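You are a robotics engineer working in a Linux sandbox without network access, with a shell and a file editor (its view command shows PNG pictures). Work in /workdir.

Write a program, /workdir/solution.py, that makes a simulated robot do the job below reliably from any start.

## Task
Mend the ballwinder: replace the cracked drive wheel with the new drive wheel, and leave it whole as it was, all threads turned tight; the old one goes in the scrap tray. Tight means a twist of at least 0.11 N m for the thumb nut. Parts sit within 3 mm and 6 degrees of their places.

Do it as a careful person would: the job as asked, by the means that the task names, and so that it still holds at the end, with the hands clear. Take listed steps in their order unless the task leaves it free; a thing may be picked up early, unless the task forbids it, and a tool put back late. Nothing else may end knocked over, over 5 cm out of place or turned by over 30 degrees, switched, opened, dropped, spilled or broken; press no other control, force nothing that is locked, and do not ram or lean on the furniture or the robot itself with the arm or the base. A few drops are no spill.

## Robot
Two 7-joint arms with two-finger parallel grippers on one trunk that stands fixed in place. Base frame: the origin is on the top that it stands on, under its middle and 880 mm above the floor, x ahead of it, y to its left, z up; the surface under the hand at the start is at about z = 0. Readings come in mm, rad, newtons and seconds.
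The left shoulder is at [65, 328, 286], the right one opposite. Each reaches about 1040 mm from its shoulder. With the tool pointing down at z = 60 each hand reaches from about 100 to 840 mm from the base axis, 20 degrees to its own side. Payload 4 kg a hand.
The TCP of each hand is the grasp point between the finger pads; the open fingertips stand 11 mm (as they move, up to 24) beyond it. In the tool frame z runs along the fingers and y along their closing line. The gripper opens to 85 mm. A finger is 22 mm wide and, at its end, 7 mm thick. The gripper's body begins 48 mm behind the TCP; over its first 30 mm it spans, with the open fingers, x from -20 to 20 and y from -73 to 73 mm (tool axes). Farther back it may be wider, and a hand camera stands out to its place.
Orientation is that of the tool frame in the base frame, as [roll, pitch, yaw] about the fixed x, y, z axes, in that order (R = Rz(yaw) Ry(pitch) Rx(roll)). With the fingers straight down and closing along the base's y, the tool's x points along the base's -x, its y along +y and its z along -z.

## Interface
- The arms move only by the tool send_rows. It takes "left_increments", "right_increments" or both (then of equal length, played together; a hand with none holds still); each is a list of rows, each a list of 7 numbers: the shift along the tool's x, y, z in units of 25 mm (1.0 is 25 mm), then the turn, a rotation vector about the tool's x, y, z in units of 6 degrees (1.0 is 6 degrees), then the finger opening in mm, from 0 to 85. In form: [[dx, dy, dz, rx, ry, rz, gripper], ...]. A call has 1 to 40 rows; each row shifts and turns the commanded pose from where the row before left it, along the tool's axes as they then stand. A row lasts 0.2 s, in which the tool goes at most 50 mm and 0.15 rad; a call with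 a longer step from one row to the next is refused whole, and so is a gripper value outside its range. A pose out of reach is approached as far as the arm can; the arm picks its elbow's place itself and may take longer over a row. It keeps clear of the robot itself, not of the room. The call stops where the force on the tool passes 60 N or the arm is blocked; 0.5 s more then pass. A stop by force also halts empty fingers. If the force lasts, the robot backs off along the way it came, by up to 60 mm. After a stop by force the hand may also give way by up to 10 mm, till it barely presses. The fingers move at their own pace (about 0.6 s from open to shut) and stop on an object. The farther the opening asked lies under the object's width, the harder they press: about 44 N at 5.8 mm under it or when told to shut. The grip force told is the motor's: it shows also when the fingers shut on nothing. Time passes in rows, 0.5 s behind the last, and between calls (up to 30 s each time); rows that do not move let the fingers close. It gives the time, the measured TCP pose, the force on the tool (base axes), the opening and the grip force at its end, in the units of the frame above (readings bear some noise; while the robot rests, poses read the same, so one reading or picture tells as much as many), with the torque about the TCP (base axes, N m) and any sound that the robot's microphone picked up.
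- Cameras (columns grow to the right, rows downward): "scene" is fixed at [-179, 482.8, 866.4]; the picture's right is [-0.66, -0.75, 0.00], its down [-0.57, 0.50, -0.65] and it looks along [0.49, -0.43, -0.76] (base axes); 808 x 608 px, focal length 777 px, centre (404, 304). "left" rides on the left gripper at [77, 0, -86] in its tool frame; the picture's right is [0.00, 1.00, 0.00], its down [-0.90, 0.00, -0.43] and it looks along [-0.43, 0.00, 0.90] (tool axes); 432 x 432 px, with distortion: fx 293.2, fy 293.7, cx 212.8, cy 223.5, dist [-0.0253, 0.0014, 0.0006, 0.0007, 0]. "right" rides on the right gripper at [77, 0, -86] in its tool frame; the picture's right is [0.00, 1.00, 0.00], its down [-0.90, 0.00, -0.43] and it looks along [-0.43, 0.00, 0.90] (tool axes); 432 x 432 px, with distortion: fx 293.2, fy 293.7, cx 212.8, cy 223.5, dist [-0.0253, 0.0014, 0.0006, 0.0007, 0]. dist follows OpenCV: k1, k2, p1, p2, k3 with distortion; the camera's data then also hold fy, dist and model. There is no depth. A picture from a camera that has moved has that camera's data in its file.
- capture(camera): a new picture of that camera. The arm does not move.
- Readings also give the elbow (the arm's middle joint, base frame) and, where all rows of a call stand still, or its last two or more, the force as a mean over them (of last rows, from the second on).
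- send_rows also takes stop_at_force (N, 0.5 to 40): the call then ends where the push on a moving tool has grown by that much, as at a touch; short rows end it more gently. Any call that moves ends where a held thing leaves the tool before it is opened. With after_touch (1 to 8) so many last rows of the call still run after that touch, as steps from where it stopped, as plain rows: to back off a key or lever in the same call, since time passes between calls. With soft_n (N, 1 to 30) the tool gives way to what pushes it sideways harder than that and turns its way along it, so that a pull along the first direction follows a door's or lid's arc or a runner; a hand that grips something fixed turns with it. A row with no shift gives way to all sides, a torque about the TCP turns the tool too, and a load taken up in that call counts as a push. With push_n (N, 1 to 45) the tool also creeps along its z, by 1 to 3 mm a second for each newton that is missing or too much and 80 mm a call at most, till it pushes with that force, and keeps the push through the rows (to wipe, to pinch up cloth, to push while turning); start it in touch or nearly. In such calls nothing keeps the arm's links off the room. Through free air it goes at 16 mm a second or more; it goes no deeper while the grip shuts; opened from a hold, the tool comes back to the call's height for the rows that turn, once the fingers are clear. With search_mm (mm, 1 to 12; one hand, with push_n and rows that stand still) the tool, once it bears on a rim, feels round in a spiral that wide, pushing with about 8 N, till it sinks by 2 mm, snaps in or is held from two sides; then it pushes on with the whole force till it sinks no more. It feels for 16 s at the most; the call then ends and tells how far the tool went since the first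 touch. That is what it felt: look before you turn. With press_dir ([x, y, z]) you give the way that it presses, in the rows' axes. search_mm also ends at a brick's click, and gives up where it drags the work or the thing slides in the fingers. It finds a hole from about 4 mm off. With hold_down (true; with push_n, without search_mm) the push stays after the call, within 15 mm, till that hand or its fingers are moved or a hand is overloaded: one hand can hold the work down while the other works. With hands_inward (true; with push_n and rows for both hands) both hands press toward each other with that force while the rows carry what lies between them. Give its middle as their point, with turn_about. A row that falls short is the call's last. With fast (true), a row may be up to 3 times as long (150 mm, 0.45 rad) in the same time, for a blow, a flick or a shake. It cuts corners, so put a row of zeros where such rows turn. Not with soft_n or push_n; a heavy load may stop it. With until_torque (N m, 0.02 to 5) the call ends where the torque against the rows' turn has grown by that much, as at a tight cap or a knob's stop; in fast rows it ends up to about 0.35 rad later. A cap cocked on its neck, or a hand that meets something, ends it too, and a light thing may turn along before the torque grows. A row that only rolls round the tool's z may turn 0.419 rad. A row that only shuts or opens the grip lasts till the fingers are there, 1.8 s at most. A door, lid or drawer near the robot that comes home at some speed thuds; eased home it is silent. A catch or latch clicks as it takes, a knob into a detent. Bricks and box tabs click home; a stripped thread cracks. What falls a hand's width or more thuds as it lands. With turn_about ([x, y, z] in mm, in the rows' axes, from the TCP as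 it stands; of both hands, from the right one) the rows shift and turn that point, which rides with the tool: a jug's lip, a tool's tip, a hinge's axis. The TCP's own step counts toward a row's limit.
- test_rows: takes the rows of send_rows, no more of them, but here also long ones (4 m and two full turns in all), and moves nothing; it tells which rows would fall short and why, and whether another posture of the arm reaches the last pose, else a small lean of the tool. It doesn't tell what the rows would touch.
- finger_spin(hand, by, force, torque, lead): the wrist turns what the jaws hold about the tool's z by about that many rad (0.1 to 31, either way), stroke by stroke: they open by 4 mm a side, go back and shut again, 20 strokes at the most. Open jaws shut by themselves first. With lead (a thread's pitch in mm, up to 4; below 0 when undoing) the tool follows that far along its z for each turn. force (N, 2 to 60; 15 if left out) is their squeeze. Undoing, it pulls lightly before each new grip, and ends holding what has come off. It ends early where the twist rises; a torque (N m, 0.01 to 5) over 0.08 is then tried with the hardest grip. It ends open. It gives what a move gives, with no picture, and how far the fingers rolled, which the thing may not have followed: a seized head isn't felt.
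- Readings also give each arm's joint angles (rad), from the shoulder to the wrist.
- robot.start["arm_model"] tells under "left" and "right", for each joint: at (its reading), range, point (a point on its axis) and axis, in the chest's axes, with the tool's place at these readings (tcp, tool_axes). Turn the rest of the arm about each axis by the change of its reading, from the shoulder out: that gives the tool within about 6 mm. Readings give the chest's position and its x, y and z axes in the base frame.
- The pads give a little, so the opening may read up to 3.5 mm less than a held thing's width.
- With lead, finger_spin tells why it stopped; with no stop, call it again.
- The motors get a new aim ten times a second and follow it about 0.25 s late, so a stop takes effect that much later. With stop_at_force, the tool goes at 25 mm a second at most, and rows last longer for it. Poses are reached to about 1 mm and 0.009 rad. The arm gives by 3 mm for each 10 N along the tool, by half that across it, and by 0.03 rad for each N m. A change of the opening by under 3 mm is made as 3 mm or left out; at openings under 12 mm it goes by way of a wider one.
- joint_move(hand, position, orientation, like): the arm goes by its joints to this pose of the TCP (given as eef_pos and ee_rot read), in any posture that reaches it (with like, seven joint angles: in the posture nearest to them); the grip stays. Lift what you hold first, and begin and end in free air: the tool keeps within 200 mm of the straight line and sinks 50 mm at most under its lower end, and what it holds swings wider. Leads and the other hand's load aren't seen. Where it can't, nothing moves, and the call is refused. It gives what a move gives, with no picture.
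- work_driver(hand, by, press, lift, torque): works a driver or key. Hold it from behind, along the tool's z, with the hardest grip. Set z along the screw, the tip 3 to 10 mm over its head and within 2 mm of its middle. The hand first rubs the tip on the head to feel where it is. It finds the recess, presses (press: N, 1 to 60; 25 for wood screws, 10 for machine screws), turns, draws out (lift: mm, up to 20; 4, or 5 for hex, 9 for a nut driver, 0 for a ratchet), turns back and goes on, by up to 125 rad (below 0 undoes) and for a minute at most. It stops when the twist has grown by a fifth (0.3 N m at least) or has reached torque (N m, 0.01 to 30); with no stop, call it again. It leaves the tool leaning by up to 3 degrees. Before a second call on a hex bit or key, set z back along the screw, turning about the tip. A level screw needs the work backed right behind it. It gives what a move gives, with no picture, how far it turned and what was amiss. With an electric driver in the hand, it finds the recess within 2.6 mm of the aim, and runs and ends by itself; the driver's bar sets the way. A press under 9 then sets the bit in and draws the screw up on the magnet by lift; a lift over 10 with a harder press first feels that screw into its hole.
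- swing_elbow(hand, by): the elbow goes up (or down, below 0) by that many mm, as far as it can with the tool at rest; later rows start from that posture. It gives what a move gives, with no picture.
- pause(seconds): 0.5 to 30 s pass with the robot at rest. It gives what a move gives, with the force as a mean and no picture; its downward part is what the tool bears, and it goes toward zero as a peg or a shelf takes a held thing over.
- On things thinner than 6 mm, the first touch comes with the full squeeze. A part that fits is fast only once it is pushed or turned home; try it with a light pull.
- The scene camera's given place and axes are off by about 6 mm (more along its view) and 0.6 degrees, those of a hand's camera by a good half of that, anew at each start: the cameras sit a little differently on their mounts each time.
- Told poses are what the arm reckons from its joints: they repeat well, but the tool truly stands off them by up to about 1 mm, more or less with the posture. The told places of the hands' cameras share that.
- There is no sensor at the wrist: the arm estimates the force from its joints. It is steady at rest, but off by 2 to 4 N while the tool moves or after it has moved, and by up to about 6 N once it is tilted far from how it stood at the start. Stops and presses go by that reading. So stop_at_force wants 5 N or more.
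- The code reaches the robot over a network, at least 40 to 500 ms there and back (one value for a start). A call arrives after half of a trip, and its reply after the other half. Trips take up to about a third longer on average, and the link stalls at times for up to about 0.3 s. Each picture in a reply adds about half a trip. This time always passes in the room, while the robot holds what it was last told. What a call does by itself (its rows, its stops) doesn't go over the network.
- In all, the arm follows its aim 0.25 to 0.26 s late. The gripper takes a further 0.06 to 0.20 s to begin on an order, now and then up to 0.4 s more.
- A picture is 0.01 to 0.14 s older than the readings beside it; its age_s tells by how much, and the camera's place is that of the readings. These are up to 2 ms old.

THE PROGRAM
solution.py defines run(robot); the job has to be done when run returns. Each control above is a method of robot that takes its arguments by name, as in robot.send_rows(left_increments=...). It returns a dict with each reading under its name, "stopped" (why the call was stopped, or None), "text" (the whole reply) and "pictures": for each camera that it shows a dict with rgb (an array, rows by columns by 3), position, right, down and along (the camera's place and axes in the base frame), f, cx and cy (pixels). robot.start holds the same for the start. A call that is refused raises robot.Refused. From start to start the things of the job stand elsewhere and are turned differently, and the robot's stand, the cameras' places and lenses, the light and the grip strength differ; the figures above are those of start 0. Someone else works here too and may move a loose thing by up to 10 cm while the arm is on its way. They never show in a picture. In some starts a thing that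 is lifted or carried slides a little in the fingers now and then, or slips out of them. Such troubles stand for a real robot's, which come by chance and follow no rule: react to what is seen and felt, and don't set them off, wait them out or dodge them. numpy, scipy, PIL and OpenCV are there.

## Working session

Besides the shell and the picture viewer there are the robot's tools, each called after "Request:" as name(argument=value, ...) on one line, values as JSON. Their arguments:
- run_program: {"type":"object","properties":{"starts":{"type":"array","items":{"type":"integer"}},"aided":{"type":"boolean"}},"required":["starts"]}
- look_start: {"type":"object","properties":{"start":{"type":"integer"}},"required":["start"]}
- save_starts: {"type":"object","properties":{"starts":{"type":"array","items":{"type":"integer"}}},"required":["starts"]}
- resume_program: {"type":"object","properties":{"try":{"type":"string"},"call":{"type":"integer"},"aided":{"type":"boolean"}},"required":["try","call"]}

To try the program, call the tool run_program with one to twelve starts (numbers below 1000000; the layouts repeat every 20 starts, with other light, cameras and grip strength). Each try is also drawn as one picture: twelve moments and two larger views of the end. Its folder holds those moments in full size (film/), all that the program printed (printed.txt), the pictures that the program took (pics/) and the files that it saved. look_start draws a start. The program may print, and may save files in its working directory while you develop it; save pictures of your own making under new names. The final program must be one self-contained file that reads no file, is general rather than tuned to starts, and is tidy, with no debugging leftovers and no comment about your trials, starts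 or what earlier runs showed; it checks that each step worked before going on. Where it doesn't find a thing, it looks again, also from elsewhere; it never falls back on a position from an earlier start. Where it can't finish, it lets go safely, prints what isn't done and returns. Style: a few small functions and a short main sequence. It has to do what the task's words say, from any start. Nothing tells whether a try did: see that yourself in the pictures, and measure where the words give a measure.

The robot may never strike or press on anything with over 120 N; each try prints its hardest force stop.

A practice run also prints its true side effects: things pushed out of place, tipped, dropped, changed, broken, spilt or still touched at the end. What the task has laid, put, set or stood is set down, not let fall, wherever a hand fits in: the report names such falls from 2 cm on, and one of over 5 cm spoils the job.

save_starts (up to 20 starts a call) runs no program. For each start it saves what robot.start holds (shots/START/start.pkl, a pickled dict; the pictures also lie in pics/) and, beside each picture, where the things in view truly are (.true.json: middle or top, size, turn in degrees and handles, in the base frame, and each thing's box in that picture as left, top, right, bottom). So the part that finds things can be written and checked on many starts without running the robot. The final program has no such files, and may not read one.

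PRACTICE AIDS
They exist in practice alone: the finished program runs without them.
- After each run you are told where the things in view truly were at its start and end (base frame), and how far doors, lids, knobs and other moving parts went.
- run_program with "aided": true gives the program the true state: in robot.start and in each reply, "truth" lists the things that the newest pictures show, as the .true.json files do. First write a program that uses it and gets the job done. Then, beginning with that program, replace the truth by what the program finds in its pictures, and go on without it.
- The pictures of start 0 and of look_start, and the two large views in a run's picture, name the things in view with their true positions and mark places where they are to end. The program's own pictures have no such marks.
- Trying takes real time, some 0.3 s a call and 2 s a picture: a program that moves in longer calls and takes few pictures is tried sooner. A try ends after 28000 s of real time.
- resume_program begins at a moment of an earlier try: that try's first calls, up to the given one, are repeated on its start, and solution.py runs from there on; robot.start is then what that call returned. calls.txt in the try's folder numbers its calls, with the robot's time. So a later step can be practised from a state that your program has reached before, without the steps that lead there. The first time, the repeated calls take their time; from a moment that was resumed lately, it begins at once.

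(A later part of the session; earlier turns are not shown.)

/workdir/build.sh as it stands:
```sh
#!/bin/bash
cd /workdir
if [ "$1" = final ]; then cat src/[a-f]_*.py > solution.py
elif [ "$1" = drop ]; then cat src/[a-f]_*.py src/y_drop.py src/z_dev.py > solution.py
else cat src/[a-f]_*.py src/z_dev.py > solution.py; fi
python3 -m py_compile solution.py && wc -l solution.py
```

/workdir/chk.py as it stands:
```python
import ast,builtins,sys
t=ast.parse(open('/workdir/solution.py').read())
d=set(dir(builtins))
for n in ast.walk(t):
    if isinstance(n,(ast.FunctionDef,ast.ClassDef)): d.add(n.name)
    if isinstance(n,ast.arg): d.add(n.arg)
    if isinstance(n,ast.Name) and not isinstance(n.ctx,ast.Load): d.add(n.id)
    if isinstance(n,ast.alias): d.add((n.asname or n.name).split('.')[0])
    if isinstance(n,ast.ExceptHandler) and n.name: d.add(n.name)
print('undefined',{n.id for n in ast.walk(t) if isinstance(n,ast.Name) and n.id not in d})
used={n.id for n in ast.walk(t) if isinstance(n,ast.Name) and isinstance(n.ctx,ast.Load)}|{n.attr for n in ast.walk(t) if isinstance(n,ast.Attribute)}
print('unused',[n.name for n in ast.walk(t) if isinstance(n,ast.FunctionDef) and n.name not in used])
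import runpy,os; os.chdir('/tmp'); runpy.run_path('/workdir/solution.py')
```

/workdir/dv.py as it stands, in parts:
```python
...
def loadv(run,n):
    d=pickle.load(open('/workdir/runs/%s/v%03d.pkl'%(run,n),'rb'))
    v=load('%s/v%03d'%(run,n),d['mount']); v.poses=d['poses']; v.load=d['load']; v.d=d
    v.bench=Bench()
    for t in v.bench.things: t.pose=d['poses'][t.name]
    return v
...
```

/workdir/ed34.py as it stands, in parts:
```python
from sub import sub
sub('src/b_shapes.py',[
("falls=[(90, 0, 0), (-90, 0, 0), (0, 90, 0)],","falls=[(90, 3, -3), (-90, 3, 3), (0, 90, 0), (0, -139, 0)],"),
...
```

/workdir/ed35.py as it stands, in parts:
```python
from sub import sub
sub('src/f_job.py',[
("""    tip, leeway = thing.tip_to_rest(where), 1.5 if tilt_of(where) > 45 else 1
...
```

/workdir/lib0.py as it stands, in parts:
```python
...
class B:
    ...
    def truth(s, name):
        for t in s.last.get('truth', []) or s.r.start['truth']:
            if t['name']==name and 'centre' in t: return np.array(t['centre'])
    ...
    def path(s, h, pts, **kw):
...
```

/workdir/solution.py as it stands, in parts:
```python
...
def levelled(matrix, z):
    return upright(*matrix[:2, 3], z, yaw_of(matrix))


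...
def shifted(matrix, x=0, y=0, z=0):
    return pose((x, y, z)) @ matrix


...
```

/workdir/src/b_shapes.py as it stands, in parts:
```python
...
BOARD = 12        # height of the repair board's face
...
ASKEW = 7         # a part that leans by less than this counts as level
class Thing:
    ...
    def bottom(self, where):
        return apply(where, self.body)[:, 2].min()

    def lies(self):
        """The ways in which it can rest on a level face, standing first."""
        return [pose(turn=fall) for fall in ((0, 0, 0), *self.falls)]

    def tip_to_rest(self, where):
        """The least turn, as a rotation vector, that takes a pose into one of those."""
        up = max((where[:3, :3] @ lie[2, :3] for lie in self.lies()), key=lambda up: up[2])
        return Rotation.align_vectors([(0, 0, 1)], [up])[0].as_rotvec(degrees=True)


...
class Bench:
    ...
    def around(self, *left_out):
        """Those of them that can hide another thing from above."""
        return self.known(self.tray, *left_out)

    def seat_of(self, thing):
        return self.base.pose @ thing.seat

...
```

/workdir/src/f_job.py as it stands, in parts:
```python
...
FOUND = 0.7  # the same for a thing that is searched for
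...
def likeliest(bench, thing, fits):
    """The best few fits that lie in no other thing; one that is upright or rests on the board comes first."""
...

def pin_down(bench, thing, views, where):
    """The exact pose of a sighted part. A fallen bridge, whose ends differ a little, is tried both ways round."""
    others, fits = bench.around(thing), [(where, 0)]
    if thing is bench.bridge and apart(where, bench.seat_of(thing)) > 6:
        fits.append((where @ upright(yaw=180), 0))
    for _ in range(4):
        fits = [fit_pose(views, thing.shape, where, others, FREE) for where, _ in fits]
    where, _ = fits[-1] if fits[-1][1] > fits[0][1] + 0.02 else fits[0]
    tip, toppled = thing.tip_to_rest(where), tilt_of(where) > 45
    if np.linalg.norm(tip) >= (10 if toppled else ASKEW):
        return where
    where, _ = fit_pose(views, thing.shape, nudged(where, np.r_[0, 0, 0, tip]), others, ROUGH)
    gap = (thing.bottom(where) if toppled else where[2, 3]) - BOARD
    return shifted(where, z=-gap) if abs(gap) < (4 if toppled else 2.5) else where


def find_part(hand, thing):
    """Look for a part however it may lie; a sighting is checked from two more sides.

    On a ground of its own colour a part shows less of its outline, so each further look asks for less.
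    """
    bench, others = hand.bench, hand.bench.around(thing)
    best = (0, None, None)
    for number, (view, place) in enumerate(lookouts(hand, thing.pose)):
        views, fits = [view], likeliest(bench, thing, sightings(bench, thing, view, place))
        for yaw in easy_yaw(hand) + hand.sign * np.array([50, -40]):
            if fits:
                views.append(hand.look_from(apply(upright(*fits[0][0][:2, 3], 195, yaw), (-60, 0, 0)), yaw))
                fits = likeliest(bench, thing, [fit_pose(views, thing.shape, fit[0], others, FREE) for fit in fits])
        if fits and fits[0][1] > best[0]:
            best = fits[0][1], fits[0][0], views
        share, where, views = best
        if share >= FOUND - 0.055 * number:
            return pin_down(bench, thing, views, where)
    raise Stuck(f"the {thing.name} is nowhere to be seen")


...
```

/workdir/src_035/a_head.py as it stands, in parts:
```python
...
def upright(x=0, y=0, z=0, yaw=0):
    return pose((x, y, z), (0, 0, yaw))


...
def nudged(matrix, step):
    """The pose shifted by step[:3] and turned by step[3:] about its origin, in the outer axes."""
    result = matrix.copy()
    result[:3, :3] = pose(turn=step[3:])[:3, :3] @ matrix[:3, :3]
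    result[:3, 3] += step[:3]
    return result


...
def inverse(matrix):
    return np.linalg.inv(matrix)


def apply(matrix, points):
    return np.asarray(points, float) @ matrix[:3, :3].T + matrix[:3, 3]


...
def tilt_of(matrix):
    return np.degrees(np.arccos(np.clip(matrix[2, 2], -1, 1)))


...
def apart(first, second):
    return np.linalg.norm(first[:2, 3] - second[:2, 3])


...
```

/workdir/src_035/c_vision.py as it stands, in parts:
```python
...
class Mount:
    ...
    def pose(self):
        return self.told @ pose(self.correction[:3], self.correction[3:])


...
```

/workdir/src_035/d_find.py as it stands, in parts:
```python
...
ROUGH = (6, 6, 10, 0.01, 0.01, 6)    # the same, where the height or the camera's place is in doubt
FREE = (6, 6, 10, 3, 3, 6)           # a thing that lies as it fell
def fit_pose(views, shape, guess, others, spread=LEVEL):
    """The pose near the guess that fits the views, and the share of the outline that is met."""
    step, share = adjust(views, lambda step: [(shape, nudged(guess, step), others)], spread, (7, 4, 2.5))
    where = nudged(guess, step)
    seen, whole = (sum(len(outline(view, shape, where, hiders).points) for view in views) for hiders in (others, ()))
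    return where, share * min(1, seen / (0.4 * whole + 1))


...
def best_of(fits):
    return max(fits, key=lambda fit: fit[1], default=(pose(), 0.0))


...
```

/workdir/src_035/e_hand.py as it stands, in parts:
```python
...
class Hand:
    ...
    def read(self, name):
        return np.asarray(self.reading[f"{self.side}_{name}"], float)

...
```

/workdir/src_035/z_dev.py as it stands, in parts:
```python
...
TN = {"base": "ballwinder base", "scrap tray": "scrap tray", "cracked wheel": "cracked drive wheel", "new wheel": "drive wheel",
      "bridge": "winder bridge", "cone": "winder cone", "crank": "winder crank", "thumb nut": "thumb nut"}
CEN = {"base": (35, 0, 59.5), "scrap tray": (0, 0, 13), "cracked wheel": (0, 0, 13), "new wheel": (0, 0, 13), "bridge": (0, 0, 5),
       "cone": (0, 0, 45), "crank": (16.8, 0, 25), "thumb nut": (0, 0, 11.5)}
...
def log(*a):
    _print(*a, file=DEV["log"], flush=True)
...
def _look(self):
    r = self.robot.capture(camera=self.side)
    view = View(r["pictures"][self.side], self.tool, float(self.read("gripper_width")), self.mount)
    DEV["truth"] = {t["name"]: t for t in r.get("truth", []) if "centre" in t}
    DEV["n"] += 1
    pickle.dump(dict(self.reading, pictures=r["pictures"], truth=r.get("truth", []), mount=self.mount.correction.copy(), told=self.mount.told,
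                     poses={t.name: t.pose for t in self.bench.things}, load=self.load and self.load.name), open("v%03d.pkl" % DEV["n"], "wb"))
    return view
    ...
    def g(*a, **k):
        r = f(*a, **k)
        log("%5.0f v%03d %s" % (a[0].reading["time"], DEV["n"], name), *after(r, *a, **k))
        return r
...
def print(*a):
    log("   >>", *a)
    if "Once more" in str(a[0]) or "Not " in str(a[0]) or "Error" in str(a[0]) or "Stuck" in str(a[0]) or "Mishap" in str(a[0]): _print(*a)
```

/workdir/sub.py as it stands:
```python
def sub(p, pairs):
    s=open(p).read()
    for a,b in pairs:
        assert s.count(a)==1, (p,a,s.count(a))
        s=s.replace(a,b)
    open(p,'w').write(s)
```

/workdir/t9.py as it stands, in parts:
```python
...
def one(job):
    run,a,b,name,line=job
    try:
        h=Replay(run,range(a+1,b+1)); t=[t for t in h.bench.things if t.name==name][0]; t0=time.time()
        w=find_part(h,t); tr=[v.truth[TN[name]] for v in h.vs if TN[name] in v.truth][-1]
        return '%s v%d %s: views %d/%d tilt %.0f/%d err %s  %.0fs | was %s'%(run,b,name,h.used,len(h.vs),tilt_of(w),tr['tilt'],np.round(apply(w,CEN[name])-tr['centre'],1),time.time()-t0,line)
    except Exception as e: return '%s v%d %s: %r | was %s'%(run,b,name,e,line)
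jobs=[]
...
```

View /workdir/my/m1.png

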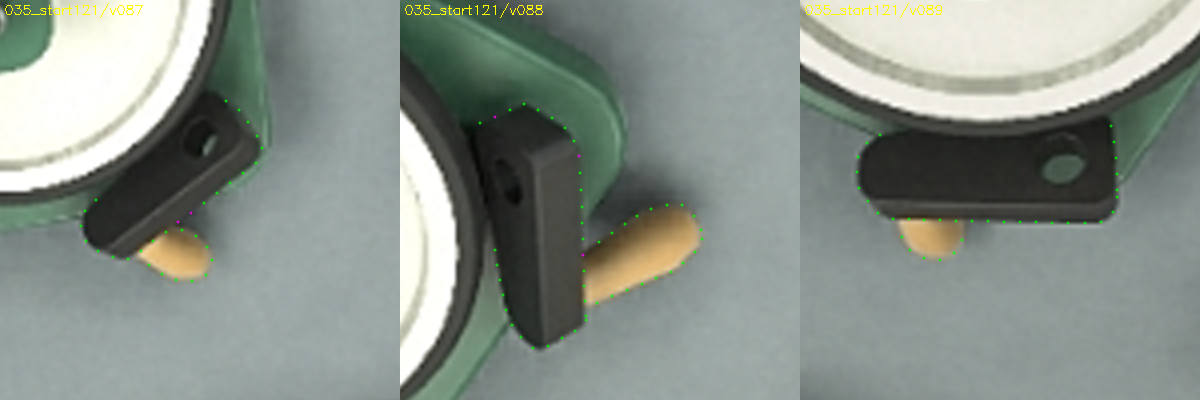

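```bash
cd /workdir && cat > ed36.py <<'E'
from sub import sub
sub('src/f_job.py',[
('''def pin_down(bench, thing, views, where):
    """The exact pose of a sighted part. A fallen bridge, whose ends differ a little, is tried both ways round."""
    others, fits = bench.around(thing), [(where, 0)]
    if thing is bench.bridge and apart(where, bench.seat_of(thing)) > 6:
        fits.append((where @ upright(yaw=180), 0))
    for _ in range(4):
        fits = [fit_pose(views, thing.shape, where, others, FREE) for where, _ in fits]
    where, _ = fits[-1] if fits[-1][1] > fits[0][1] + 0.02 else fits[0]
''','''def refit(bench, thing, views, where):
    """The free fit that a pose leads to in several rounds."""
    for _ in range(4):
        where, share = fit_pose(views, thing.shape, where, bench.around(thing), FREE)
    return where, share


def rocked(bench, thing, views, fit):
    """A clearly better fit, if tipping the part this way and that gives one: it may be propped on something."""
    middle, best = pose(thing.body.mean(axis=0)), fit
    for _ in range(3):
        if best[1] < 0.85:
            tipped = [nudged(best[0] @ middle, (0, 0, 0, x, y, 0)) @ inverse(middle)
                      for x, y in ((20, 0), (-20, 0), (0, 20), (0, -20))]
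            best = best_of([best, *likeliest(bench, thing, [refit(bench, thing, views, one) for one in tipped])])
    return best if best[1] > max(fit[1] + 0.1, FOUND) else fit


def pin_down(bench, thing, views, where):
    """The exact pose of a sighted part. A fallen bridge, whose ends differ a little, is tried both ways round."""
    where, share = refit(bench, thing, views, where)
    if thing is bench.bridge and apart(where, bench.seat_of(thing)) > 6:
        turned, rival = refit(bench, thing, views, where @ upright(yaw=180))
        where = turned if rival > share + 0.02 else where
'''),
("nudged(where, np.r_[0, 0, 0, tip]), others, ROUGH)","nudged(where, np.r_[0, 0, 0, tip]), bench.around(thing), ROUGH)"),
("""            best = fits[0][1], fits[0][0], views
        share, where, views = best
""","""            where, share = rocked(bench, thing, views, fits[0])
            best = share, where, views
        share, where, views = best
"""),
])
E
python3 ed36.py && ./build.sh final && python3 chk.py; cat > t11.py <<'E'
src=open('t9.py').read(); exec(src.split('def one')[0])
def one(job):
    run,b,name,line=job
    try:
        nxt=loadv(run,b+1); vs=[loadv(run,n) for n in (b-2,b-1,b)]; bench=vs[0].bench
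        t=[t for t in bench.things if t.name==name][0]; w=nxt.poses[name]
        tr=[v.truth[TN[name]] for v in vs if TN[name] in v.truth][-1]; t0=time.time()
        f=fit_pose(vs,t.shape,w,bench.around(t),FREE); g=rocked(bench,t,vs,f); w2=pin_down(bench,t,vs,g[0])
        e=lambda w: np.linalg.norm(apply(w,CEN[name])-tr['centre'])
        return '%s v%d %-10s true t%3d | was t%3.0f e%5.1f | share %.2f->%.2f | now t%3.0f e%5.1f %s %.0fs'%(run,b,name,tr['tilt'],tilt_of(w),e(w),f[1],g[1],tilt_of(w2),e(w2),'WORSE' if e(w2)>e(w)+1 else 'better' if e(w2)<e(w)-1 else '',time.time()-t0)
    except Exception as e: return '%s v%d %s: %r'%(run,b,name,e)
jobs=[]
for f in sorted(glob.glob('runs/0[23]*/log.txt')):
    for l in open(f):
        m=re.match(r'\s*\d+ v(\d+) find_part >> found ([a-z ]+) \[',l)
        if m and os.path.exists(f.replace('log.txt','v%03d.pkl'%(int(m[1])+1))): jobs.append((f.split('/')[1],int(m[1]),m[2],l))
cv2.setNumThreads(1); print(len(jobs))
with Pool(2) as p:
    for r in p.imap(one,jobs): print(r,flush=True)
E
OMP_NUM_THREADS=1 OPENBLAS_NUM_THREADS=1 timeout 570 python3 t11.py
```

```text
1283 solution.py
undefined set()
unused ['run', '__init__', '__init__', '__init__', '__init__', '__init__']
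138
024_start120 v16 crank      true t 91 | was t 93 e  1.0 | share 0.92->0.92 | now t 90 e  0.7  1s
024_start120 v24 crank      true t  0 | was t  0 e  0.8 | share 0.96->0.96 | now t  0 e  0.8  1s
024_start120 v72 thumb nut  true t180 | was t177 e  1.5 | share 0.92->0.92 | now t180 e  1.4  1s
024_start120 v80 thumb nut  true t 62 | was t 60 e  2.1 | share 1.00->1.00 | now t 63 e  1.9  1s
024_start120 v88 thumb nut  true t  0 | was t 49 e  5.5 | share 1.00->1.00 | now t 48 e  5.3  1s
024_start120 v96 thumb nut  true t 90 | was t 90 e  1.9 | share 0.97->0.97 | now t 90 e  1.7  1s
024_start120 v104 thumb nut  true t  0 | was t171 e 14.6 | share 0.99->0.99 | now t170 e 14.7  1s
024_start120 v109 thumb nut  true t  0 | was t 50 e  6.0 | share 1.00->1.00 | now t 49 e  5.5  1s
024_start120 v117 thumb nut  true t 90 | was t 90 e  2.5 | share 0.97->0.97 | now t 90 e  2.5  1s
024_start120 v122 thumb nut  true t 90 | was t 91 e  2.5 | share 0.97->0.97 | now t 90 e  2.5  1s
024_start121 v21 cone       true t101 | was t102 e  2.0 | share 0.92->0.92 | now t101 e  1.0  1s
024_start121 v29 cone       true t100 | was t 98 e  1.5 | share 0.86->0.86 | now t101 e  2.0  1s
024_start121 v37 cone       true t103 | was t105 e  1.3 | share 0.89->0.89 | now t101 e  3.3 WORSE 1s
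024_start121 v45 cone       true t101 | was t104 e  2.9 | share 0.87->0.87 | now t101 e  1.2 better 1s
024_start121 v53 cone       true t101 | was t101 e  1.7 | share 0.80->0.80 | now t101 e  1.5  6s
024_start121 v61 cone       true t101 | was t101 e  2.0 | share 0.80->0.80 | now t101 e  1.5  7s
024_start121 v69 cone       true t101 | was t101 e  2.2 | share 0.84->0.84 | now t101 e  1.5  7s
024_start121 v77 cone       true t101 | was t100 e  0.9 | share 0.74->0.74 | now t101 e  1.1  6s
024_start121 v85 cone       true t101 | was t102 e  2.7 | share 0.83->0.83 | now t101 e  1.5 better 2s
024_start122 v11 thumb nut  true t 90 | was t 85 e  1.2 | share 0.97->0.97 | now t 90 e  0.7  1s
024_start122 v19 thumb nut  true t  0 | was t  0 e  1.2 | share 1.00->1.00 | now t  0 e  1.2  1s
024_start122 v62 cone       true t  0 | was t  0 e  1.6 | share 0.96->0.96 | now t  0 e  1.6  1s
024_start123 v26 bridge     true t  0 | was t  0 e  1.0 | share 0.78->0.78 | now t  0 e  1.0  10s
024_start123 v40 cracked wheel true t  0 | was t  0 e  0.4 | share 0.99->0.99 | now t  0 e  0.4  1s
024_start123 v57 new wheel  true t 24 | was t 17 e  6.0 | share 1.00->1.00 | now t 23 e  0.8 better 1s
024_start123 v72 new wheel  true t  0 | was t  0 e  0.6 | share 1.00->1.00 | now t  0 e  0.6  1s
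024_start123 v82 new wheel  true t  0 | was t  0 e  0.4 | share 1.00->1.00 | now t  0 e  0.4  1s
024_start123 v92 new wheel  true t  0 | was t  0 e  0.5 | share 1.00->1.00 | now t  0 e  0.5  1s
024_start123 v102 new wheel  true t  0 | was t  0 e  0.2 | share 1.00->1.00 | now t  0 e  0.2  1s
024_start123 v112 new wheel  true t  0 | was t  0 e  0.3 | share 1.00->1.00 | now t  0 e  0.3  1s
024_start123 v122 new wheel  true t  0 | was t  0 e  0.2 | share 1.00->1.00 | now t  0 e  0.2  1s
024_start123 v132 new wheel  true t  0 | was t  0 e  0.5 | share 1.00->1.00 | now t  0 e  0.5  1s
024_start123 v142 new wheel  true t  0 | was t  0 e  0.6 | share 1.00->1.00 | now t  0 e  0.6  1s
025_start120 v18 crank      true t 91 | was t 91 e  1.0 | share 0.97->0.97 | now t 90 e  1.0  1s
025_start120 v28 crank      true t  0 | was t  0 e  0.6 | share 0.99->0.99 | now t  0 e  0.6  1s
025_start120 v45 bridge     true t 14 | was t 12 e  1.2 | share 0.98->0.98 | now t 13 e  1.0  1s
025_start120 v61 cracked wheel true t 10 | was t  9 e  1.0 | share 1.00->1.00 | now t 10 e  0.6  1s
025_start120 v99 crank      true t 91 | was t 92 e  0.8 | share 0.86->0.86 | now t 90 e  0.9  1s
025_start121 v23 cone       true t101 | was t101 e  1.1 | share 0.86->0.86 | now t101 e  1.0  1s
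025_start121 v30 cone       true t101 | was t 99 e  1.1 | share 0.83->0.83 | now t101 e  1.4  3s
025_start121 v37 cone       true t101 | was t 99 e  1.0 | share 0.86->0.86 | now t101 e  1.4  1s
025_start121 v44 cone       true t101 | was t 99 e  1.0 | share 0.79->0.79 | now t101 e  1.3  7s
025_start121 v51 cone       true t101 | was t100 e  1.0 | share 0.83->0.83 | now t101 e  1.3  6s
025_start121 v58 cone       true t101 | was t100 e  0.9 | share 0.82->0.82 | now t101 e  1.4  6s
025_start121 v65 cone       true t101 | was t100 e  1.0 | share 0.87->0.87 | now t101 e  1.2  1s
025_start121 v72 cone       true t101 | was t104 e  0.7 | share 0.82->0.82 | now t101 e  1.5  7s
025_start122 v13 thumb nut  true t  0 | was t  0 e  1.6 | share 0.82->0.82 | now t  0 e  1.6  5s
025_start122 v21 thumb nut  true t  0 | was t178 e 11.2 | share 0.85->0.85 | now t180 e 10.9  1s
025_start122 v29 thumb nut  true t  0 | was t177 e 11.0 | share 0.92->0.92 | now t180 e 10.7  1s
025_start122 v37 thumb nut  true t  0 | was t177 e 11.1 | share 0.87->0.87 | now t180 e 11.1  1s
025_start122 v45 thumb nut  true t  0 | was t177 e 11.2 | share 0.89->0.89 | now t180 e 10.6  1s
025_start122 v53 thumb nut  true t  0 | was t  0 e  2.0 | share 0.85->0.85 | now t  0 e  2.1  3s
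025_start122 v61 thumb nut  true t  0 | was t  0 e  1.3 | share 0.84->0.84 | now t  0 e  1.3  6s
025_start122 v69 thumb nut  true t  0 | was t  0 e  1.6 | share 0.82->0.82 | now t  0 e  1.6  6s
025_start122 v77 thumb nut  true t  0 | was t177 e 11.1 | share 0.90->0.90 | now t180 e 10.8  1s
025_start123 v28 bridge     true t  0 | was t  0 e  0.7 | share 0.75->0.75 | now t  0 e  0.7  8s
025_start123 v44 cracked wheel true t 17 | was t 13 e  4.2 | share 0.95->0.95 | now t 17 e  0.5 better 1s
025_start123 v63 new wheel  true t  6 | was t  0 e  2.5 | share 1.00->1.00 | now t  0 e  2.6  1s
025_start123 v78 bridge     true t  2 | was t  0 e  0.9 | share 0.73->0.73 | now t  0 e  0.9  10s
025_start123 v97 crank      true t  0 | was t  0 e  0.5 | share 0.98->0.98 | now t  0 e  0.5  1s
026_start120 v13 thumb nut  true t 29 | was t 59 e  6.1 | share 0.86->0.86 | now t 63 e  6.0  1s
026_start120 v21 thumb nut  true t 31 | was t  0 e  4.7 | share 0.84->0.84 | now t  0 e  4.8  2s
026_start120 v29 thumb nut  true t 34 | was t  0 e  5.0 | share 0.85->0.85 | now t  0 e  5.0  1s
026_start120 v37 thumb nut  true t 37 | was t  0 e  5.8 | share 0.81->0.81 | now t  0 e  5.6  3s
026_start120 v45 thumb nut  true t 45 | was t178 e  6.6 | share 0.85->0.85 | now t180 e  6.3  2s
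026_start120 v53 thumb nut  true t 45 | was t179 e  6.2 | share 0.82->0.82 | now t180 e  6.5  7s
026_start120 v61 thumb nut  true t 45 | was t178 e  7.4 | share 0.85->0.85 | now t180 e  6.3 better 1s
026_start120 v69 thumb nut  true t 45 | was t178 e  7.1 | share 0.82->0.82 | now t180 e  6.3  2s
026_start120 v77 thumb nut  true t 45 | was t178 e  6.8 | share 0.83->0.83 | now t180 e  6.4  5s
026_start121 v23 cone       true t101 | was t102 e  1.6 | share 0.84->0.84 | now t101 e  1.7  5s
026_start121 v33 cone       true t101 | was t102 e  1.5 | share 0.86->0.86 | now t101 e  1.4  1s
026_start121 v43 cone       true t  0 | was t  0 e  0.5 | share 1.00->1.00 | now t  0 e  0.5  1s
026_start121 v88 crank      true t 91 | was t 91 e  0.3 | share 0.89->0.89 | now t 90 e  0.3  1s
026_start121 v100 crank      true t 91 | was t 91 e  0.8 | share 0.84->0.84 | now t 90 e  0.4  9s
026_start121 v108 crank      true t 91 | was t 91 e  0.5 | share 0.84->0.84 | now t 90 e  0.2  7s
026_start121 v116 crank      true t 91 | was t 91 e  0.8 | share 0.87->0.87 | now t 90 e  0.4  1s
026_start121 v124 crank      true t 91 | was t 91 e  0.4 | share 0.87->0.87 | now t 90 e  0.3  1s
026_start121 v136 crank      true t 91 | was t 91 e  0.2 | share 0.86->0.86 | now t 90 e  0.2  1s
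026_start121 v149 crank      true t 91 | was t 91 e  0.3 | share 0.85->0.85 | now t 90 e  0.3  1s
026_start121 v162 crank      true t 91 | was t 91 e  0.4 | share 0.84->0.84 | now t 90 e  0.2  6s
026_start121 v177 crank      true t 91 | was t 91 e  1.0 | share 0.89->0.89 | now t 90 e  0.6  1s
026_start122 v13 thumb nut  true t180 | was t177 e  1.6 | share 0.83->0.83 | now t180 e  1.1  3s
026_start122 v23 thumb nut  true t 64 | was t 64 e  1.6 | share 1.00->1.00 | now t 63 e  1.6  1s
026_start122 v33 thumb nut  true t 64 | was t 68 e  1.6 | share 0.99->0.99 | now t 63 e  1.3  1s
026_start122 v43 thumb nut  true t  0 | was t  0 e  0.8 | share 1.00->1.00 | now t  0 e  0.8  1s
026_start122 v93 cone       true t101 | was t103 e  2.1 | share 0.90->0.90 | now t101 e  1.2  1s
026_start122 v103 cone       true t  0 | was t  0 e  0.9 | share 1.00->1.00 | now t  0 e  0.9  1s
026_start122 v113 cone       true t  0 | was t  0 e  1.4 | share 1.00->1.00 | now t  0 e  1.4  1s
027_start120 v7 thumb nut  true t 29 | was t  0 e  4.2 | share 0.91->0.91 | now t  0 e  4.1  1s
027_start120 v16 thumb nut  true t 32 | was t  0 e  4.2 | share 0.88->0.88 | now t  0 e  3.9  1s
027_start120 v28 thumb nut  true t 62 | was t 66 e  1.4 | share 0.97->0.97 | now t 63 e  1.0  1s
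027_start120 v38 thumb nut  true t  0 | was t  0 e  2.1 | share 1.00->1.00 | now t  0 e  2.2  1s
028_start121 v12 crank      true t 91 | was t 94 e  1.8 | share 0.81->0.81 | now t 90 e  1.2  7s
028_start121 v22 crank      true t 91 | was t 88 e  4.4 | share 0.86->0.86 | now t 90 e  2.0 better 1s
028_start121 v32 crank      true t  0 | was t  0 e  1.6 | share 0.81->0.81 | now t  0 e  1.6  10s
032_start302 v53 cone       true t  0 | was t  0 e  0.4 | share 0.96->0.96 | now t  0 e  0.4  1s
032_start302 v72 thumb nut  true t  0 | was t  0 e  1.3 | share 1.00->1.00 | now t  0 e  1.3  1s
032_start302 v82 thumb nut  true t  0 | was t  0 e  1.6 | share 1.00->1.00 | now t  0 e  1.4  1s
032_start303 v62 thumb nut  true t  0 | was t  0 e  0.9 | share 0.82->0.82 | now t  0 e  0.9  5s
032_start316 v41 new wheel  true t  0 | was t  0 e  0.4 | share 0.99->0.99 | now t  0 e  0.4  1s
032_start317 v28 bridge     true t  0 | was t  0 e  0.7 | share 0.76->0.76 | now t  0 e  0.7  8s
033_start317 v7 cone       true t101 | was t104 e  1.0 | share 0.76->0.76 | now t101 e  1.5  9s
033_start317 v11 crank      true t  0 | was t  0 e  0.7 | share 0.73->0.73 | now t  0 e  0.7  11s
033_start317 v22 cone       true t101 | was t103 e  1.1 | share 0.89->0.89 | now t101 e  1.3  1s
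033_start317 v34 cone       true t101 | was t102 e  1.8 | share 0.92->0.92 | now t101 e  1.9  1s
033_start317 v45 cone       true t  0 | was t  0 e  0.5 | share 1.00->1.00 | now t  0 e  0.5  1s
034_start316 v13 bridge     true t180 | was t  0 e  1.0 | share 0.66->0.66 | now t  0 e  1.0  9s
034_start316 v24 bridge     true t180 | was t  0 e  1.4 | share 0.71->0.71 | now t  0 e  1.4  11s
034_start316 v35 bridge     true t180 | was t  0 e  1.7 | share 0.66->0.66 | now t  0 e  1.7  9s
035_start120 v28 crank      true t139 | was t 17 e 40.6 | share 0.58->0.58 | now t 25 e 41.2  7s
035_start120 v45 crank      true t139 | was t 98 e 30.5 | share 0.79->0.79 | now t103 e 33.8 WORSE 6s
035_start120 v61 crank      true t139 | was t 86 e118.1 | share 0.55->0.55 | now t 79 e117.1 better 6s
035_start120 v79 crank      true t139 | was t 71 e118.5 | share 0.44->0.44 | now t 48 e117.3 better 7s
035_start120 v95 crank      true t139 | was t 92 e245.0 | share 0.56->0.56 | now t 90 e245.4  6s
035_start121 v23 cone       true t101 | was t103 e  1.6 | share 0.80->0.80 | now t101 e  1.0  8s
035_start121 v34 cone       true t101 | was t102 e  1.5 | share 0.82->0.82 | now t101 e  1.9  6s
035_start121 v44 cone       true t  0 | was t  0 e  0.1 | share 1.00->1.00 | now t  0 e  0.1  1s
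035_start121 v97 crank      true t126 | was t108 e 13.6 | share 0.68->0.68 | now t111 e 15.5 WORSE 7s
035_start121 v108 crank      true t 91 | was t 91 e  0.3 | share 0.87->0.87 | now t 90 e  0.2  1s
035_start121 v118 crank      true t  0 | was t  0 e  0.3 | share 0.98->0.98 | now t  0 e  0.4  1s
035_start122 v13 thumb nut  true t180 | was t  0 e 16.1 | share 0.75->0.75 | now t  0 e 16.0  6s
035_start122 v25 thumb nut  true t180 | was t174 e  3.1 | share 0.95->0.95 | now t168 e  3.3  1s
035_start122 v34 thumb nut  true t180 | was t172 e  3.0 | share 0.85->0.85 | now t167 e  3.0  6s
035_start122 v43 thumb nut  true t180 | was t172 e  3.7 | share 0.92->0.92 | now t167 e  3.7  1s
035_start122 v52 thumb nut  true t180 | was t176 e  3.6 | share 0.80->0.80 | now t168 e  4.0  6s
035_start122 v61 thumb nut  true t180 | was t175 e  1.8 | share 0.88->0.88 | now t180 e  0.9  1s
035_start122 v71 thumb nut  true t 64 | was t 63 e  1.6 | share 1.00->1.00 | now t 63 e  1.6  1s
035_start122 v81 thumb nut  true t 64 | was t 68 e  2.5 | share 0.97->0.97 | now t 63 e  2.2  1s
035_start122 v91 thumb nut  true t  0 | was t  0 e  1.0 | share 1.00->1.00 | now t  0 e  1.0  1s
035_start122 v99 thumb nut  true t 63 | was t 61 e  2.2 | share 0.95->0.95 | now t 63 e  1.8  1s
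035_start122 v109 thumb nut  true t  0 | was t  0 e  0.9 | share 1.00->1.00 | now t  0 e  0.9  1s
035_start122 v159 cone       true t  0 | was t  0 e  1.2 | share 0.93->0.93 | now t  0 e  1.2  1s
035_start122 v169 cone       true t  0 | was t  0 e  0.8 | share 0.95->0.95 | now t  0 e  0.8  1s
035_start122 v192 crank      true t  0 | was t  0 e  0.9 | share 0.99->0.99 | now t  0 e  0.9  1s
035_start123 v28 bridge     true t  0 | was t  0 e  0.5 | share 0.75->0.75 | now t  0 e  0.4  8s
035_start123 v47 cracked wheel true t  6 | was t  0 e  1.3 | share 1.00->1.00 | now t  0 e  1.3  1s
035_start123 v68 new wheel  true t 19 | was t 18 e  0.2 | share 1.00->1.00 | now t 18 e  0.2  1s
035_start123 v90 bridge     true t  2 | was t  0 e  0.5 | share 0.74->0.74 | now t  0 e  0.5  12s
```

```bash
cd /workdir && cat > ed37.py <<'E'
from sub import sub
sub('src/b_shapes.py',[
('''    def tip_to_rest(self, where):
        """The least turn, as a rotation vector, that takes a pose into one of those."""
        up = max((where[:3, :3] @ lie[2, :3] for lie in self.lies()), key=lambda up: up[2])
        return Rotation.align_vectors([(0, 0, 1)], [up])[0].as_rotvec(degrees=True)
''','''    def tipped(self, where, turn):
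        """That pose of the thing, turned about its middle by a rotation vector."""
        middle = pose(self.body.mean(axis=0))
        return nudged(where @ middle, np.r_[0, 0, 0, turn]) @ inverse(middle)

    def at_rest(self, where):
        """That pose, tipped into the nearest of the ways in which it can rest."""
        up = max((where[:3, :3] @ lie[2, :3] for lie in self.lies()), key=lambda up: up[2])
        return self.tipped(where, Rotation.align_vectors([(0, 0, 1)], [up])[0].as_rotvec(degrees=True))
'''),
])
s=open('src/f_job.py').read()
a=s.index('def rocked'); b=s.index('def find_part')
s=s[:a]+'''def rocked(bench, thing, views, fit):
    """A clearly better fit, if tipping the part this way and that gives one: it may be propped on something."""
    best = fit
    for _ in range(3):
        if best[1] < 0.85:
            fits = [refit(bench, thing, views, thing.tipped(best[0], (x, y, 0)))
                    for x, y in ((20, 0), (-20, 0), (0, 20), (0, -20))]
            best = best_of([best, *likeliest(bench, thing, fits)])
    return best if best[1] > max(fit[1] + 0.1, FOUND) else fit


def pin_down(bench, thing, views, where):
    """The exact pose of a sighted part. A fallen bridge, whose ends differ a little, is tried both ways round."""
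    where, share = refit(bench, thing, views, where)
    if thing is bench.bridge and apart(where, bench.seat_of(thing)) > 6:
        turned, rival = refit(bench, thing, views, where @ upright(yaw=180))
        where = turned if rival > share + 0.02 else where
    resting, rival = fit_pose(views, thing.shape, thing.at_rest(where), bench.around(thing), ROUGH)
    if tilt_of(where) < ASKEW:
        return levelled(resting, BOARD if abs(resting[2, 3] - BOARD) < 2.5 else resting[2, 3])
    gap = thing.bottom(resting) - BOARD
    return shifted(resting, z=-gap) if tilt_of(resting) > 45 and abs(gap) < 4 and rival > share - 0.05 else where


'''+s[b:]
open('src/f_job.py','w').write(s)
E
python3 ed37.py && ./build.sh final && python3 chk.py; awk 'length>118' solution.py; sed -i 's/g=rocked(bench,t,vs,f)/g=f/' t11.py; OMP_NUM_THREADS=1 OPENBLAS_NUM_THREADS=1 timeout 570 python3 t11.py > t11.out; grep -E "WORSE|better|Error|true t180" t11.out; wc -l t11.out
```

```text
1287 solution.py
undefined set()
unused ['run', '__init__', '__init__', '__init__', '__init__', '__init__']
024_start120 v72 thumb nut  true t180 | was t177 e  1.5 | share 0.92->0.92 | now t180 e  1.4  1s
024_start121 v45 cone       true t101 | was t104 e  2.9 | share 0.87->0.87 | now t101 e  1.2 better 1s
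024_start121 v85 cone       true t101 | was t102 e  2.7 | share 0.83->0.83 | now t101 e  1.5 better 1s
024_start123 v57 new wheel  true t 24 | was t 17 e  6.0 | share 1.00->1.00 | now t 23 e  0.8 better 1s
025_start123 v44 cracked wheel true t 17 | was t 13 e  4.2 | share 0.95->0.95 | now t 17 e  0.5 better 1s
026_start120 v61 thumb nut  true t 45 | was t178 e  7.4 | share 0.85->0.85 | now t180 e  6.3 better 1s
026_start122 v13 thumb nut  true t180 | was t177 e  1.6 | share 0.83->0.83 | now t180 e  1.2  1s
027_start120 v38 thumb nut  true t  0 | was t  0 e  2.1 | share 1.00->1.00 | now t  0 e  0.8 better 1s
028_start121 v22 crank      true t 91 | was t 88 e  4.4 | share 0.86->0.86 | now t 90 e  2.0 better 1s
034_start316 v13 bridge     true t180 | was t  0 e  1.0 | share 0.66->0.66 | now t  0 e  1.0  2s
034_start316 v24 bridge     true t180 | was t  0 e  1.4 | share 0.71->0.71 | now t  0 e  1.4  2s
034_start316 v35 bridge     true t180 | was t  0 e  1.7 | share 0.66->0.66 | now t  0 e  1.7  2s
035_start120 v45 crank      true t139 | was t 98 e 30.5 | share 0.79->0.79 | now t103 e 33.8 WORSE 1s
035_start120 v61 crank      true t139 | was t 86 e118.1 | share 0.55->0.55 | now t 79 e117.1 better 1s
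035_start120 v79 crank      true t139 | was t 71 e118.5 | share 0.44->0.44 | now t 48 e117.3 better 1s
035_start121 v97 crank      true t126 | was t108 e 13.6 | share 0.68->0.68 | now t111 e 15.5 WORSE 1s
035_start122 v13 thumb nut  true t180 | was t  0 e 16.1 | share 0.75->0.75 | now t  0 e 15.3  1s
035_start122 v25 thumb nut  true t180 | was t174 e  3.1 | share 0.95->0.95 | now t180 e  0.7 better 1s
035_start122 v34 thumb nut  true t180 | was t172 e  3.0 | share 0.85->0.85 | now t167 e  3.0  1s
035_start122 v43 thumb nut  true t180 | was t172 e  3.7 | share 0.92->0.92 | now t167 e  3.7  1s
035_start122 v52 thumb nut  true t180 | was t176 e  3.6 | share 0.80->0.80 | now t168 e  4.0  1s
035_start122 v61 thumb nut  true t180 | was t175 e  1.8 | share 0.88->0.88 | now t180 e  0.9  1s
035_start123 v47 cracked wheel true t  6 | was t  0 e  1.3 | share 1.00->1.00 | now t  0 e  3.3 WORSE 1s
139 t11.out
```

```bash
cd /workdir && cat > t12.py <<'E'
src=open('t9.py').read(); exec(src.split('def one')[0])
for run,b,name in [('035_start122',n,'thumb nut') for n in (25,34,43,52)]+[('035_start123',47,'cracked wheel'),('024_start121',37,'cone'),('033_start317',7,'cone'),('027_start120',7,'thumb nut'),('026_start120',13,'thumb nut')]:
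    nxt=loadv(run,b+1); vs=[loadv(run,n) for n in (b-2,b-1,b)]; bench=vs[0].bench
    t=[t for t in bench.things if t.name==name][0]; w0=nxt.poses[name]; tr=[v.truth[TN[name]] for v in vs if TN[name] in v.truth][-1]
    w,s=refit(bench,t,vs,w0); r,s2=fit_pose(vs,t.shape,t.at_rest(w),bench.around(t),ROUGH)
    E=lambda w: np.round(apply(w,CEN[name])-tr['centre'],1)
    print(run,b,name,tr['tilt'],E(w0),'free %.2f t%.0f'%(s,tilt_of(w)),E(w),'rest %.2f'%s2,E(r),'gap %.1f'%(t.bottom(r)-BOARD))
E
python3 t12.py
```

```text
035_start122 25 thumb nut 180 [0.3 0.7 3.1] free 0.95 t169 [0.4 1.4 3. ] rest 0.91 [0.3 0.1 2.8] gap 3.4
035_start122 34 thumb nut 180 [0.3 1.1 2.7] free 0.85 t167 [0.1 1.7 2.6] rest 0.80 [ 0.  -0.   2.3] gap 2.9
035_start122 43 thumb nut 180 [0.5 1.2 3.5] free 0.92 t167 [0.7 1.7 3.3] rest 0.84 [0.2 0.1 3. ] gap 3.6
035_start122 52 thumb nut 180 [0.4 1.  3.4] free 0.83 t170 [0.5 1.8 3.5] rest 0.81 [0.  0.3 2.6] gap 3.2
035_start123 47 cracked wheel 6 [-0.9  0.6  0.6] free 1.00 t6 [-0.2  0.5  0.6] rest 0.72 [0.  1.  3.1] gap 24.1
024_start121 37 cone 103 [-0.4 -0.1  1.3] free 0.89 t105 [-0.3 -0.1  1.2] rest 0.79 [-1.  -0.9  0.2] gap -2.7
033_start317 7 cone 101 [-0.1  0.9 -0.5] free 0.75 t103 [-0.1  0.9 -0.4] rest 0.72 [-0.1  1.1  0.1] gap -0.9
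027_start120 7 thumb nut 29 [ 1.7 -0.6 -3.8] free 0.91 t3 [ 1.5 -0.7 -3.8] rest 0.93 [ 1.8 -0.5 -3.7] gap -6.2
026_start120 13 thumb nut 29 [ 4.4 -3.6  2.2] free 0.88 t56 [ 4.3 -3.8  1.9] rest 0.78 [ 4.1 -3.6  2.5] gap -0.0
```

```bash
cd /workdir && cat > ed38.py <<'E'
from sub import sub
sub('src/f_job.py',[
("""    return shifted(resting, z=-gap) if tilt_of(resting) > 45 and abs(gap) < 4 and rival > share - 0.05 else where
""","""    on_board = tilt_of(resting) > 45 and abs(gap) < 4.5 and rival > share - 0.09
    return shifted(resting, z=-gap) if on_board else where
"""),
])
E
python3 ed38.py && cat res2.py; grep -n "capture\|joint_move" runs/035_start120/calls.txt | sed -n 10,16p; sed -n 92,100p runs/035_start120/calls.txt | cut -c1-160
```

```text
# usage: res2.py RUN "python that sets the believed poses on b" "steps"  -> solution.py going on from an unaided try
exec(open('off.py').read())
r=Try(sys.argv[1]); b=r.bench; FIRST={k:getattr(b,k).pose.tolist() for k in ('base','crank')}
for t in (b.nut,b.crank,b.cone): t.pose=b.board@t.berth
exec(sys.argv[2])
tmpl=open('res.py').read().split("src+='''")[1].split("'''%")[0]
src=''.join(open(f).read() for f in sorted(glob.glob('src/[a-f]_*.py'))+['src/z_dev.py'])
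open('solution.py','w').write(src+tmpl%({t.name:None if t.pose is None else t.pose.tolist() for t in b.things},FIRST,r.mount.correction.tolist(),sys.argv[3]))
69:69 178.9 s capture
71:71 181.2 s capture
77:77 187.8 s capture
79:79 189.3 s capture
83:83 195.1 s capture
87:87 201.6 s capture
89:89 204.8 s capture
92 211.0 s send_rows
93 211.1 s capture
94 243.6 s send_rows
95 243.7 s capture
96 248.0 s send_rows
97 248.1 s capture
98 280.6 s send_rows
99 280.7 s capture
100 285.6 s send_rows
```

```bash
cd /workdir && cat res.py; sed -n 76,90p runs/035_start120/calls.txt | cut -c1-160
```

```text
# usage: res.py RUN VIEW "steps expression"   -> solution.py that goes on from that picture with the state it had
import sys,pickle,glob,numpy as np
run,n,steps=sys.argv[1],int(sys.argv[2]),sys.argv[3]
d=pickle.load(open('runs/%s/v%03d.pkl'%(run,n),'rb')); d0=pickle.load(open('runs/%s/v005.pkl'%run,'rb'))
src=''.join(open(f).read() for f in sorted(glob.glob('src/[a-f]_*.py'))+['src/z_dev.py'])
src+='''
POSES=%r; FIRST=%r; MOUNT=%r
def _run(robot):
    pics = {}
    for side in ("left", "right"): pics[side] = robot.capture(camera=side)["pictures"][side]
    robot.start = dict(robot.pause(seconds=0.5), pictures=pics)
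    bench = Bench()
    left = Hand(robot, bench, "left", pointing_down((340, 450, 330), 70, 20), [-0.4, 0.2, 0, 1.6, 0, 1.3, 2.2])
    right = Hand(robot, bench, "right", pointing_down((280, 0, 340), -90, 25), [1.0, 0.3, 0, 1.5, 0, 1.3, 0.6])
    right.mount.correction[:] = MOUNT
    for t in bench.things: t.pose = None if POSES[t.name] is None else np.array(POSES[t.name])
    bench.board = np.array(FIRST["base"]); bench.crank.seat = inverse(bench.board) @ np.array(FIRST["crank"])
    steps = %s
    first = [True]
    def wrapped_step(hand, thing):
        if first.pop() if first else False: raise Mishap("resumed")
        return steps[0][0](hand, thing)
    persist(wrapped_step, *steps[0][1:])
    for step in steps[1:]: persist(*step)
    right.rise(100); right.look(); print("Not stuck")
'''%({k:None if v is None else v.tolist() for k,v in d['poses'].items()},{k:d0['poses'][k].tolist() for k in ('base','crank')},d['mount'].tolist(),steps)
open('solution.py','w').write(src); print(d['time'],d['load'])
76 187.7 s send_rows
77 187.8 s capture
78 189.1 s send_rows
79 189.3 s capture
80 191.6 s send_rows
81 192.8 s send_rows
82 195.0 s send_rows
83 195.1 s capture
84 196.2 s send_rows
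85 197.4 s send_rows
86 201.5 s send_rows
87 201.6 s capture
88 204.7 s send_rows
89 204.8 s capture
90 207.9 s send_rows
```

```bash
cd /workdir && python3 res.py 035_start120 12 "[(take_off, right, bench.crank)]"
```

```text
195.0 crank
```

Request:
resume_program(try="035_start120", call=83, aided=true)

```text
start 120: the program ran to its end; ended at 451 s after 99 calls; force stops 0; side effects: none; picture: runs/036_start120/film.png
truly, at the start (base frame, mm): drive wheel middle [307.0, 340.0, 25.0], turned -8.0 degrees; winder bridge middle [254.0, 118.0, 69.0], turned -90.0 degrees; winder crank middle [246.0, 64.0, 99.0], turned -120.0 degrees; winder cone middle [254.0, 157.0, 119.0], turned -90.0 degrees; thumb nut middle [254.0, 80.0, 99.0], turned -90.0 degrees; cracked drive wheel middle [254.0, 80.0, 51.0], turned -90.0 degrees; scrap tray top [360.0, -205.0, 16.0], turned -90.0 degrees; leaflet middle [580.0, -28.0, 133.0], turned -90.0 degrees; paste dauber middle [500.0, 370.0, 30.0], turned 90.0 degrees; paste pot middle [510.0, 450.0, 15.0], turned -90.0 degrees; ballwinder base middle [254.0, 115.0, 71.0], turned -90.0 degrees; winder repair board middle [320.0, 115.0, 6.0], turned -90.0 degrees; scrap tray middle [360.0, -205.0, 25.0], turned -90.0 degrees; pattern weight middle [620.0, 520.0, 23.0], turned 90.0 degrees; card embosser crank middle [790.0, 338.0, 115.0], turned to 0.0 degrees (shut 0.0, open 360.0); pattern weight middle [620.0, 600.0, 23.0], turned 90.0 degrees
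truly, at the end (base frame, mm): drive wheel middle [307.0, 340.0, 25.0], turned -8.0 degrees; winder bridge middle [254.0, 118.0, 69.0], turned -90.0 degrees; winder crank middle [400.0, 63.0, 37.0], turned -89.0 degrees; winder cone middle [254.0, 157.0, 119.0], turned -90.0 degrees; thumb nut middle [399.0, -3.0, 24.0], turned 56.0 degrees; cracked drive wheel middle [254.0, 80.0, 51.0], turned -90.0 degrees; scrap tray top [360.0, -205.0, 16.0], turned -90.0 degrees; winder repair board middle [320.0, 115.0, 6.0], turned -90.0 degrees; leaflet middle [580.0, -28.0, 133.0], turned -90.0 degrees; ballwinder base middle [254.0, 115.0, 71.0], turned -90.0 degrees; scrap tray middle [360.0, -205.0, 25.0], turned -90.0 degrees; paste dauber middle [500.0, 370.0, 30.0], turned 90.0 degrees; paste pot middle [510.0, 450.0, 15.0], turned -90.0 degrees; pattern weight middle [620.0, 520.0, 23.0], turned 90.0 degrees; card embosser roller yoke middle [790.0, 200.0, 91.0], slid to 0.0 (shut 0.0, open 4.0); card embosser pressure lever middle [827.0, 82.0, 116.0], turned to -40.0 degrees (shut -40.0, open 10.0)
truly, parts that move: card embosser crank turns from 0 (shut) to 360 (open) degrees: 0 at the start, 0 to 0 on the way, 0 at the end; card embosser roller turns from 0 (shut) to 360 (open) degrees: 0 at the start, 0 to 0 on the way, 0 at the end; card embosser roller yoke slides from 0 (shut) to 4 (open) mm: 0 at the start, 0 to 0 on the way, 0 at the end; card embosser lower roller turns from 0 (shut) to 360 (open) degrees: 0 at the start, 0 to 0 on the way, 0 at the end; card embosser pressure lever turns from -40 (shut) to 10 (open) degrees: -40 at the start, -40 to -40 on the way, -40 at the end
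Once more: resumed.
Once more: the crank had toppled.
Once more: the crank had toppled.
Not stuck
```

```bash
cd /workdir && cut -c1-200 runs/036_start120/log.txt | head -40
```

```text
   >> Once more: resumed.
   !! crank believed [253.5  79.4 123.1] tool [242.8  59.1 148.6] w 0.0 true ([225.0, -57.0, 21.0], 87.0, 139, [-16.0, 59.0])
  200 v001 empty_hand
  210 v004 measure_again >> base err[ 0.1 -0.2  0.5] yaw+0.3 crank err[ 20.6 121.6 127.1] yaw-25.3 TILT139
  250 v007 find_part >> found crank [224.1 -86.3  29.7] tilt 139 err[ 0.2 -0.3  0.8] yaw+0.9 TILT139
  253 v008 glimpse crank 0.99 err[-0.6 -0.6  0.8] yaw+0.3 TILT139
  258 v009 glimpse crank 0.98 err[-0.9  0.2  0.8] yaw+0.5 TILT139
  259 v010 take_hold crank err[-0.9  0.2 -0.2] yaw-1.5 TILT139 w 15.6 33.2
   >> let go crank tilt 139 [ 1.3  1.1  0.8  1.1 -0.7  1.3 -2. ] [157.9  27.9 484. ]
  274     send ['right hand out of reach, approached as far as the arm can: row 4 (row 4: joint 6 at its end (1 is at the shoulder); short by 6.0 mm and 0.0 rad)'] None None
   >> Once more: the crank had toppled.
   !! crank believed [389.9 251.1  29.7] tool [280.2   0.2 339.3] w 30.0 true ([395.0, 222.0, 21.0], -80.0, 139, [-16.0, 59.0])
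  287 v011 empty_hand
  297 v014 measure_again >> base err[ 0.1 -0.2  0.5] yaw+0.3 crank err[-0.1  0.4  0.8] yaw-0.1 TILT139
  338 v017 find_part >> found crank [388.5 250.6  29.7] tilt 139 err[-1.2  0.   0.8] yaw+0.6 TILT139
  348 v018 glimpse crank 0.97 err[0.4 1.3 0.8] yaw+0.7 TILT139
  353 v019 glimpse crank 0.94 err[0.4 2.3 0.8] yaw+0.9 TILT139
  354 v020 take_hold crank err[ 0.4  1.3 -0.2] yaw-1.1 TILT139 w 16.1 33.8
   >> let go crank tilt 64 [ 0.4  0.8 -0.6  1.9  0.1 -0.1  0.6] [ 351.1 -220.1  569.9]
   >> Once more: the crank had toppled.
   !! crank believed [396.6 198.   21.1] tool [280.9  -0.2 340. ] w 30.0 true ([393.0, 174.0, 37.0], -100.0, 0, [12.0, 62.0])
  374 v021 empty_hand
  384 v024 measure_again >> base err[ 0.1 -0.2  0.5] yaw+0.3 crank err[ 6.2 38.8 10.2] yaw+0.2
  426 v027 find_part >> found crank [395.5 190.4  12. ] tilt 0 err[-0.5 -0.2  0. ] yaw-0.3
  432 v028 glimpse crank 0.83 err[-1.3 -0.  -0. ] yaw+0.1
  438 v029 glimpse crank 0.58 err[-1.8 -0.2  0. ] yaw+0.2
  440 v030 take_hold crank err[ 0.5 -0.3  0. ] yaw-0.8 w 20.4 33.7
      v031 likeness 0.71 crank err[-0.2  0.1  0.4] yaw-1.1
  443 v031 follow_slide
  449 v032 glimpse crank 0.86 err[-1.9 -0.3  0. ] yaw+0.7
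   >> Not stuck
END drive wheel [307.0, 340.0, 25.0] -8.0 0 [12.0, 38.0]
END winder bridge [254.0, 118.0, 69.0] -90.0 0 [64.0, 74.0]
END winder crank [400.0, 63.0, 37.0] -89.0 0 [12.0, 62.0]
END winder cone [254.0, 157.0, 119.0] -90.0 0 [74.0, 164.0]
END thumb nut [399.0, -3.0, 24.0] 56.0 0 [12.0, 35.0]
END cracked drive wheel [254.0, 80.0, 51.0] -90.0 0 [38.0, 64.0]
END ballwinder base [254.0, 115.0, 71.0] -90.0 0 [12.0, 131.0]
END scrap tray [360.0, -205.0, 25.0] -90.0 0 [12.0, 38.0]
```

```bash
cd /workdir && ./build.sh final && python3 chk.py && awk 'length>118' solution.py && cp solution.py locked_037.py && rm -rf src_037 && cp -r src src_037 && grep -n -i -E "truth|open\(|pickle|start [0-9]|trial|debug" solution.py; md5sum solution.py
```

```text
1288 solution.py
undefined set()
unused ['run', '__init__', '__init__', '__init__', '__init__', '__init__']
437:        def misfit(trial):
438:            things = scene(trial)
5096fabf1244779e03a4baecde28faac  solution.py
```

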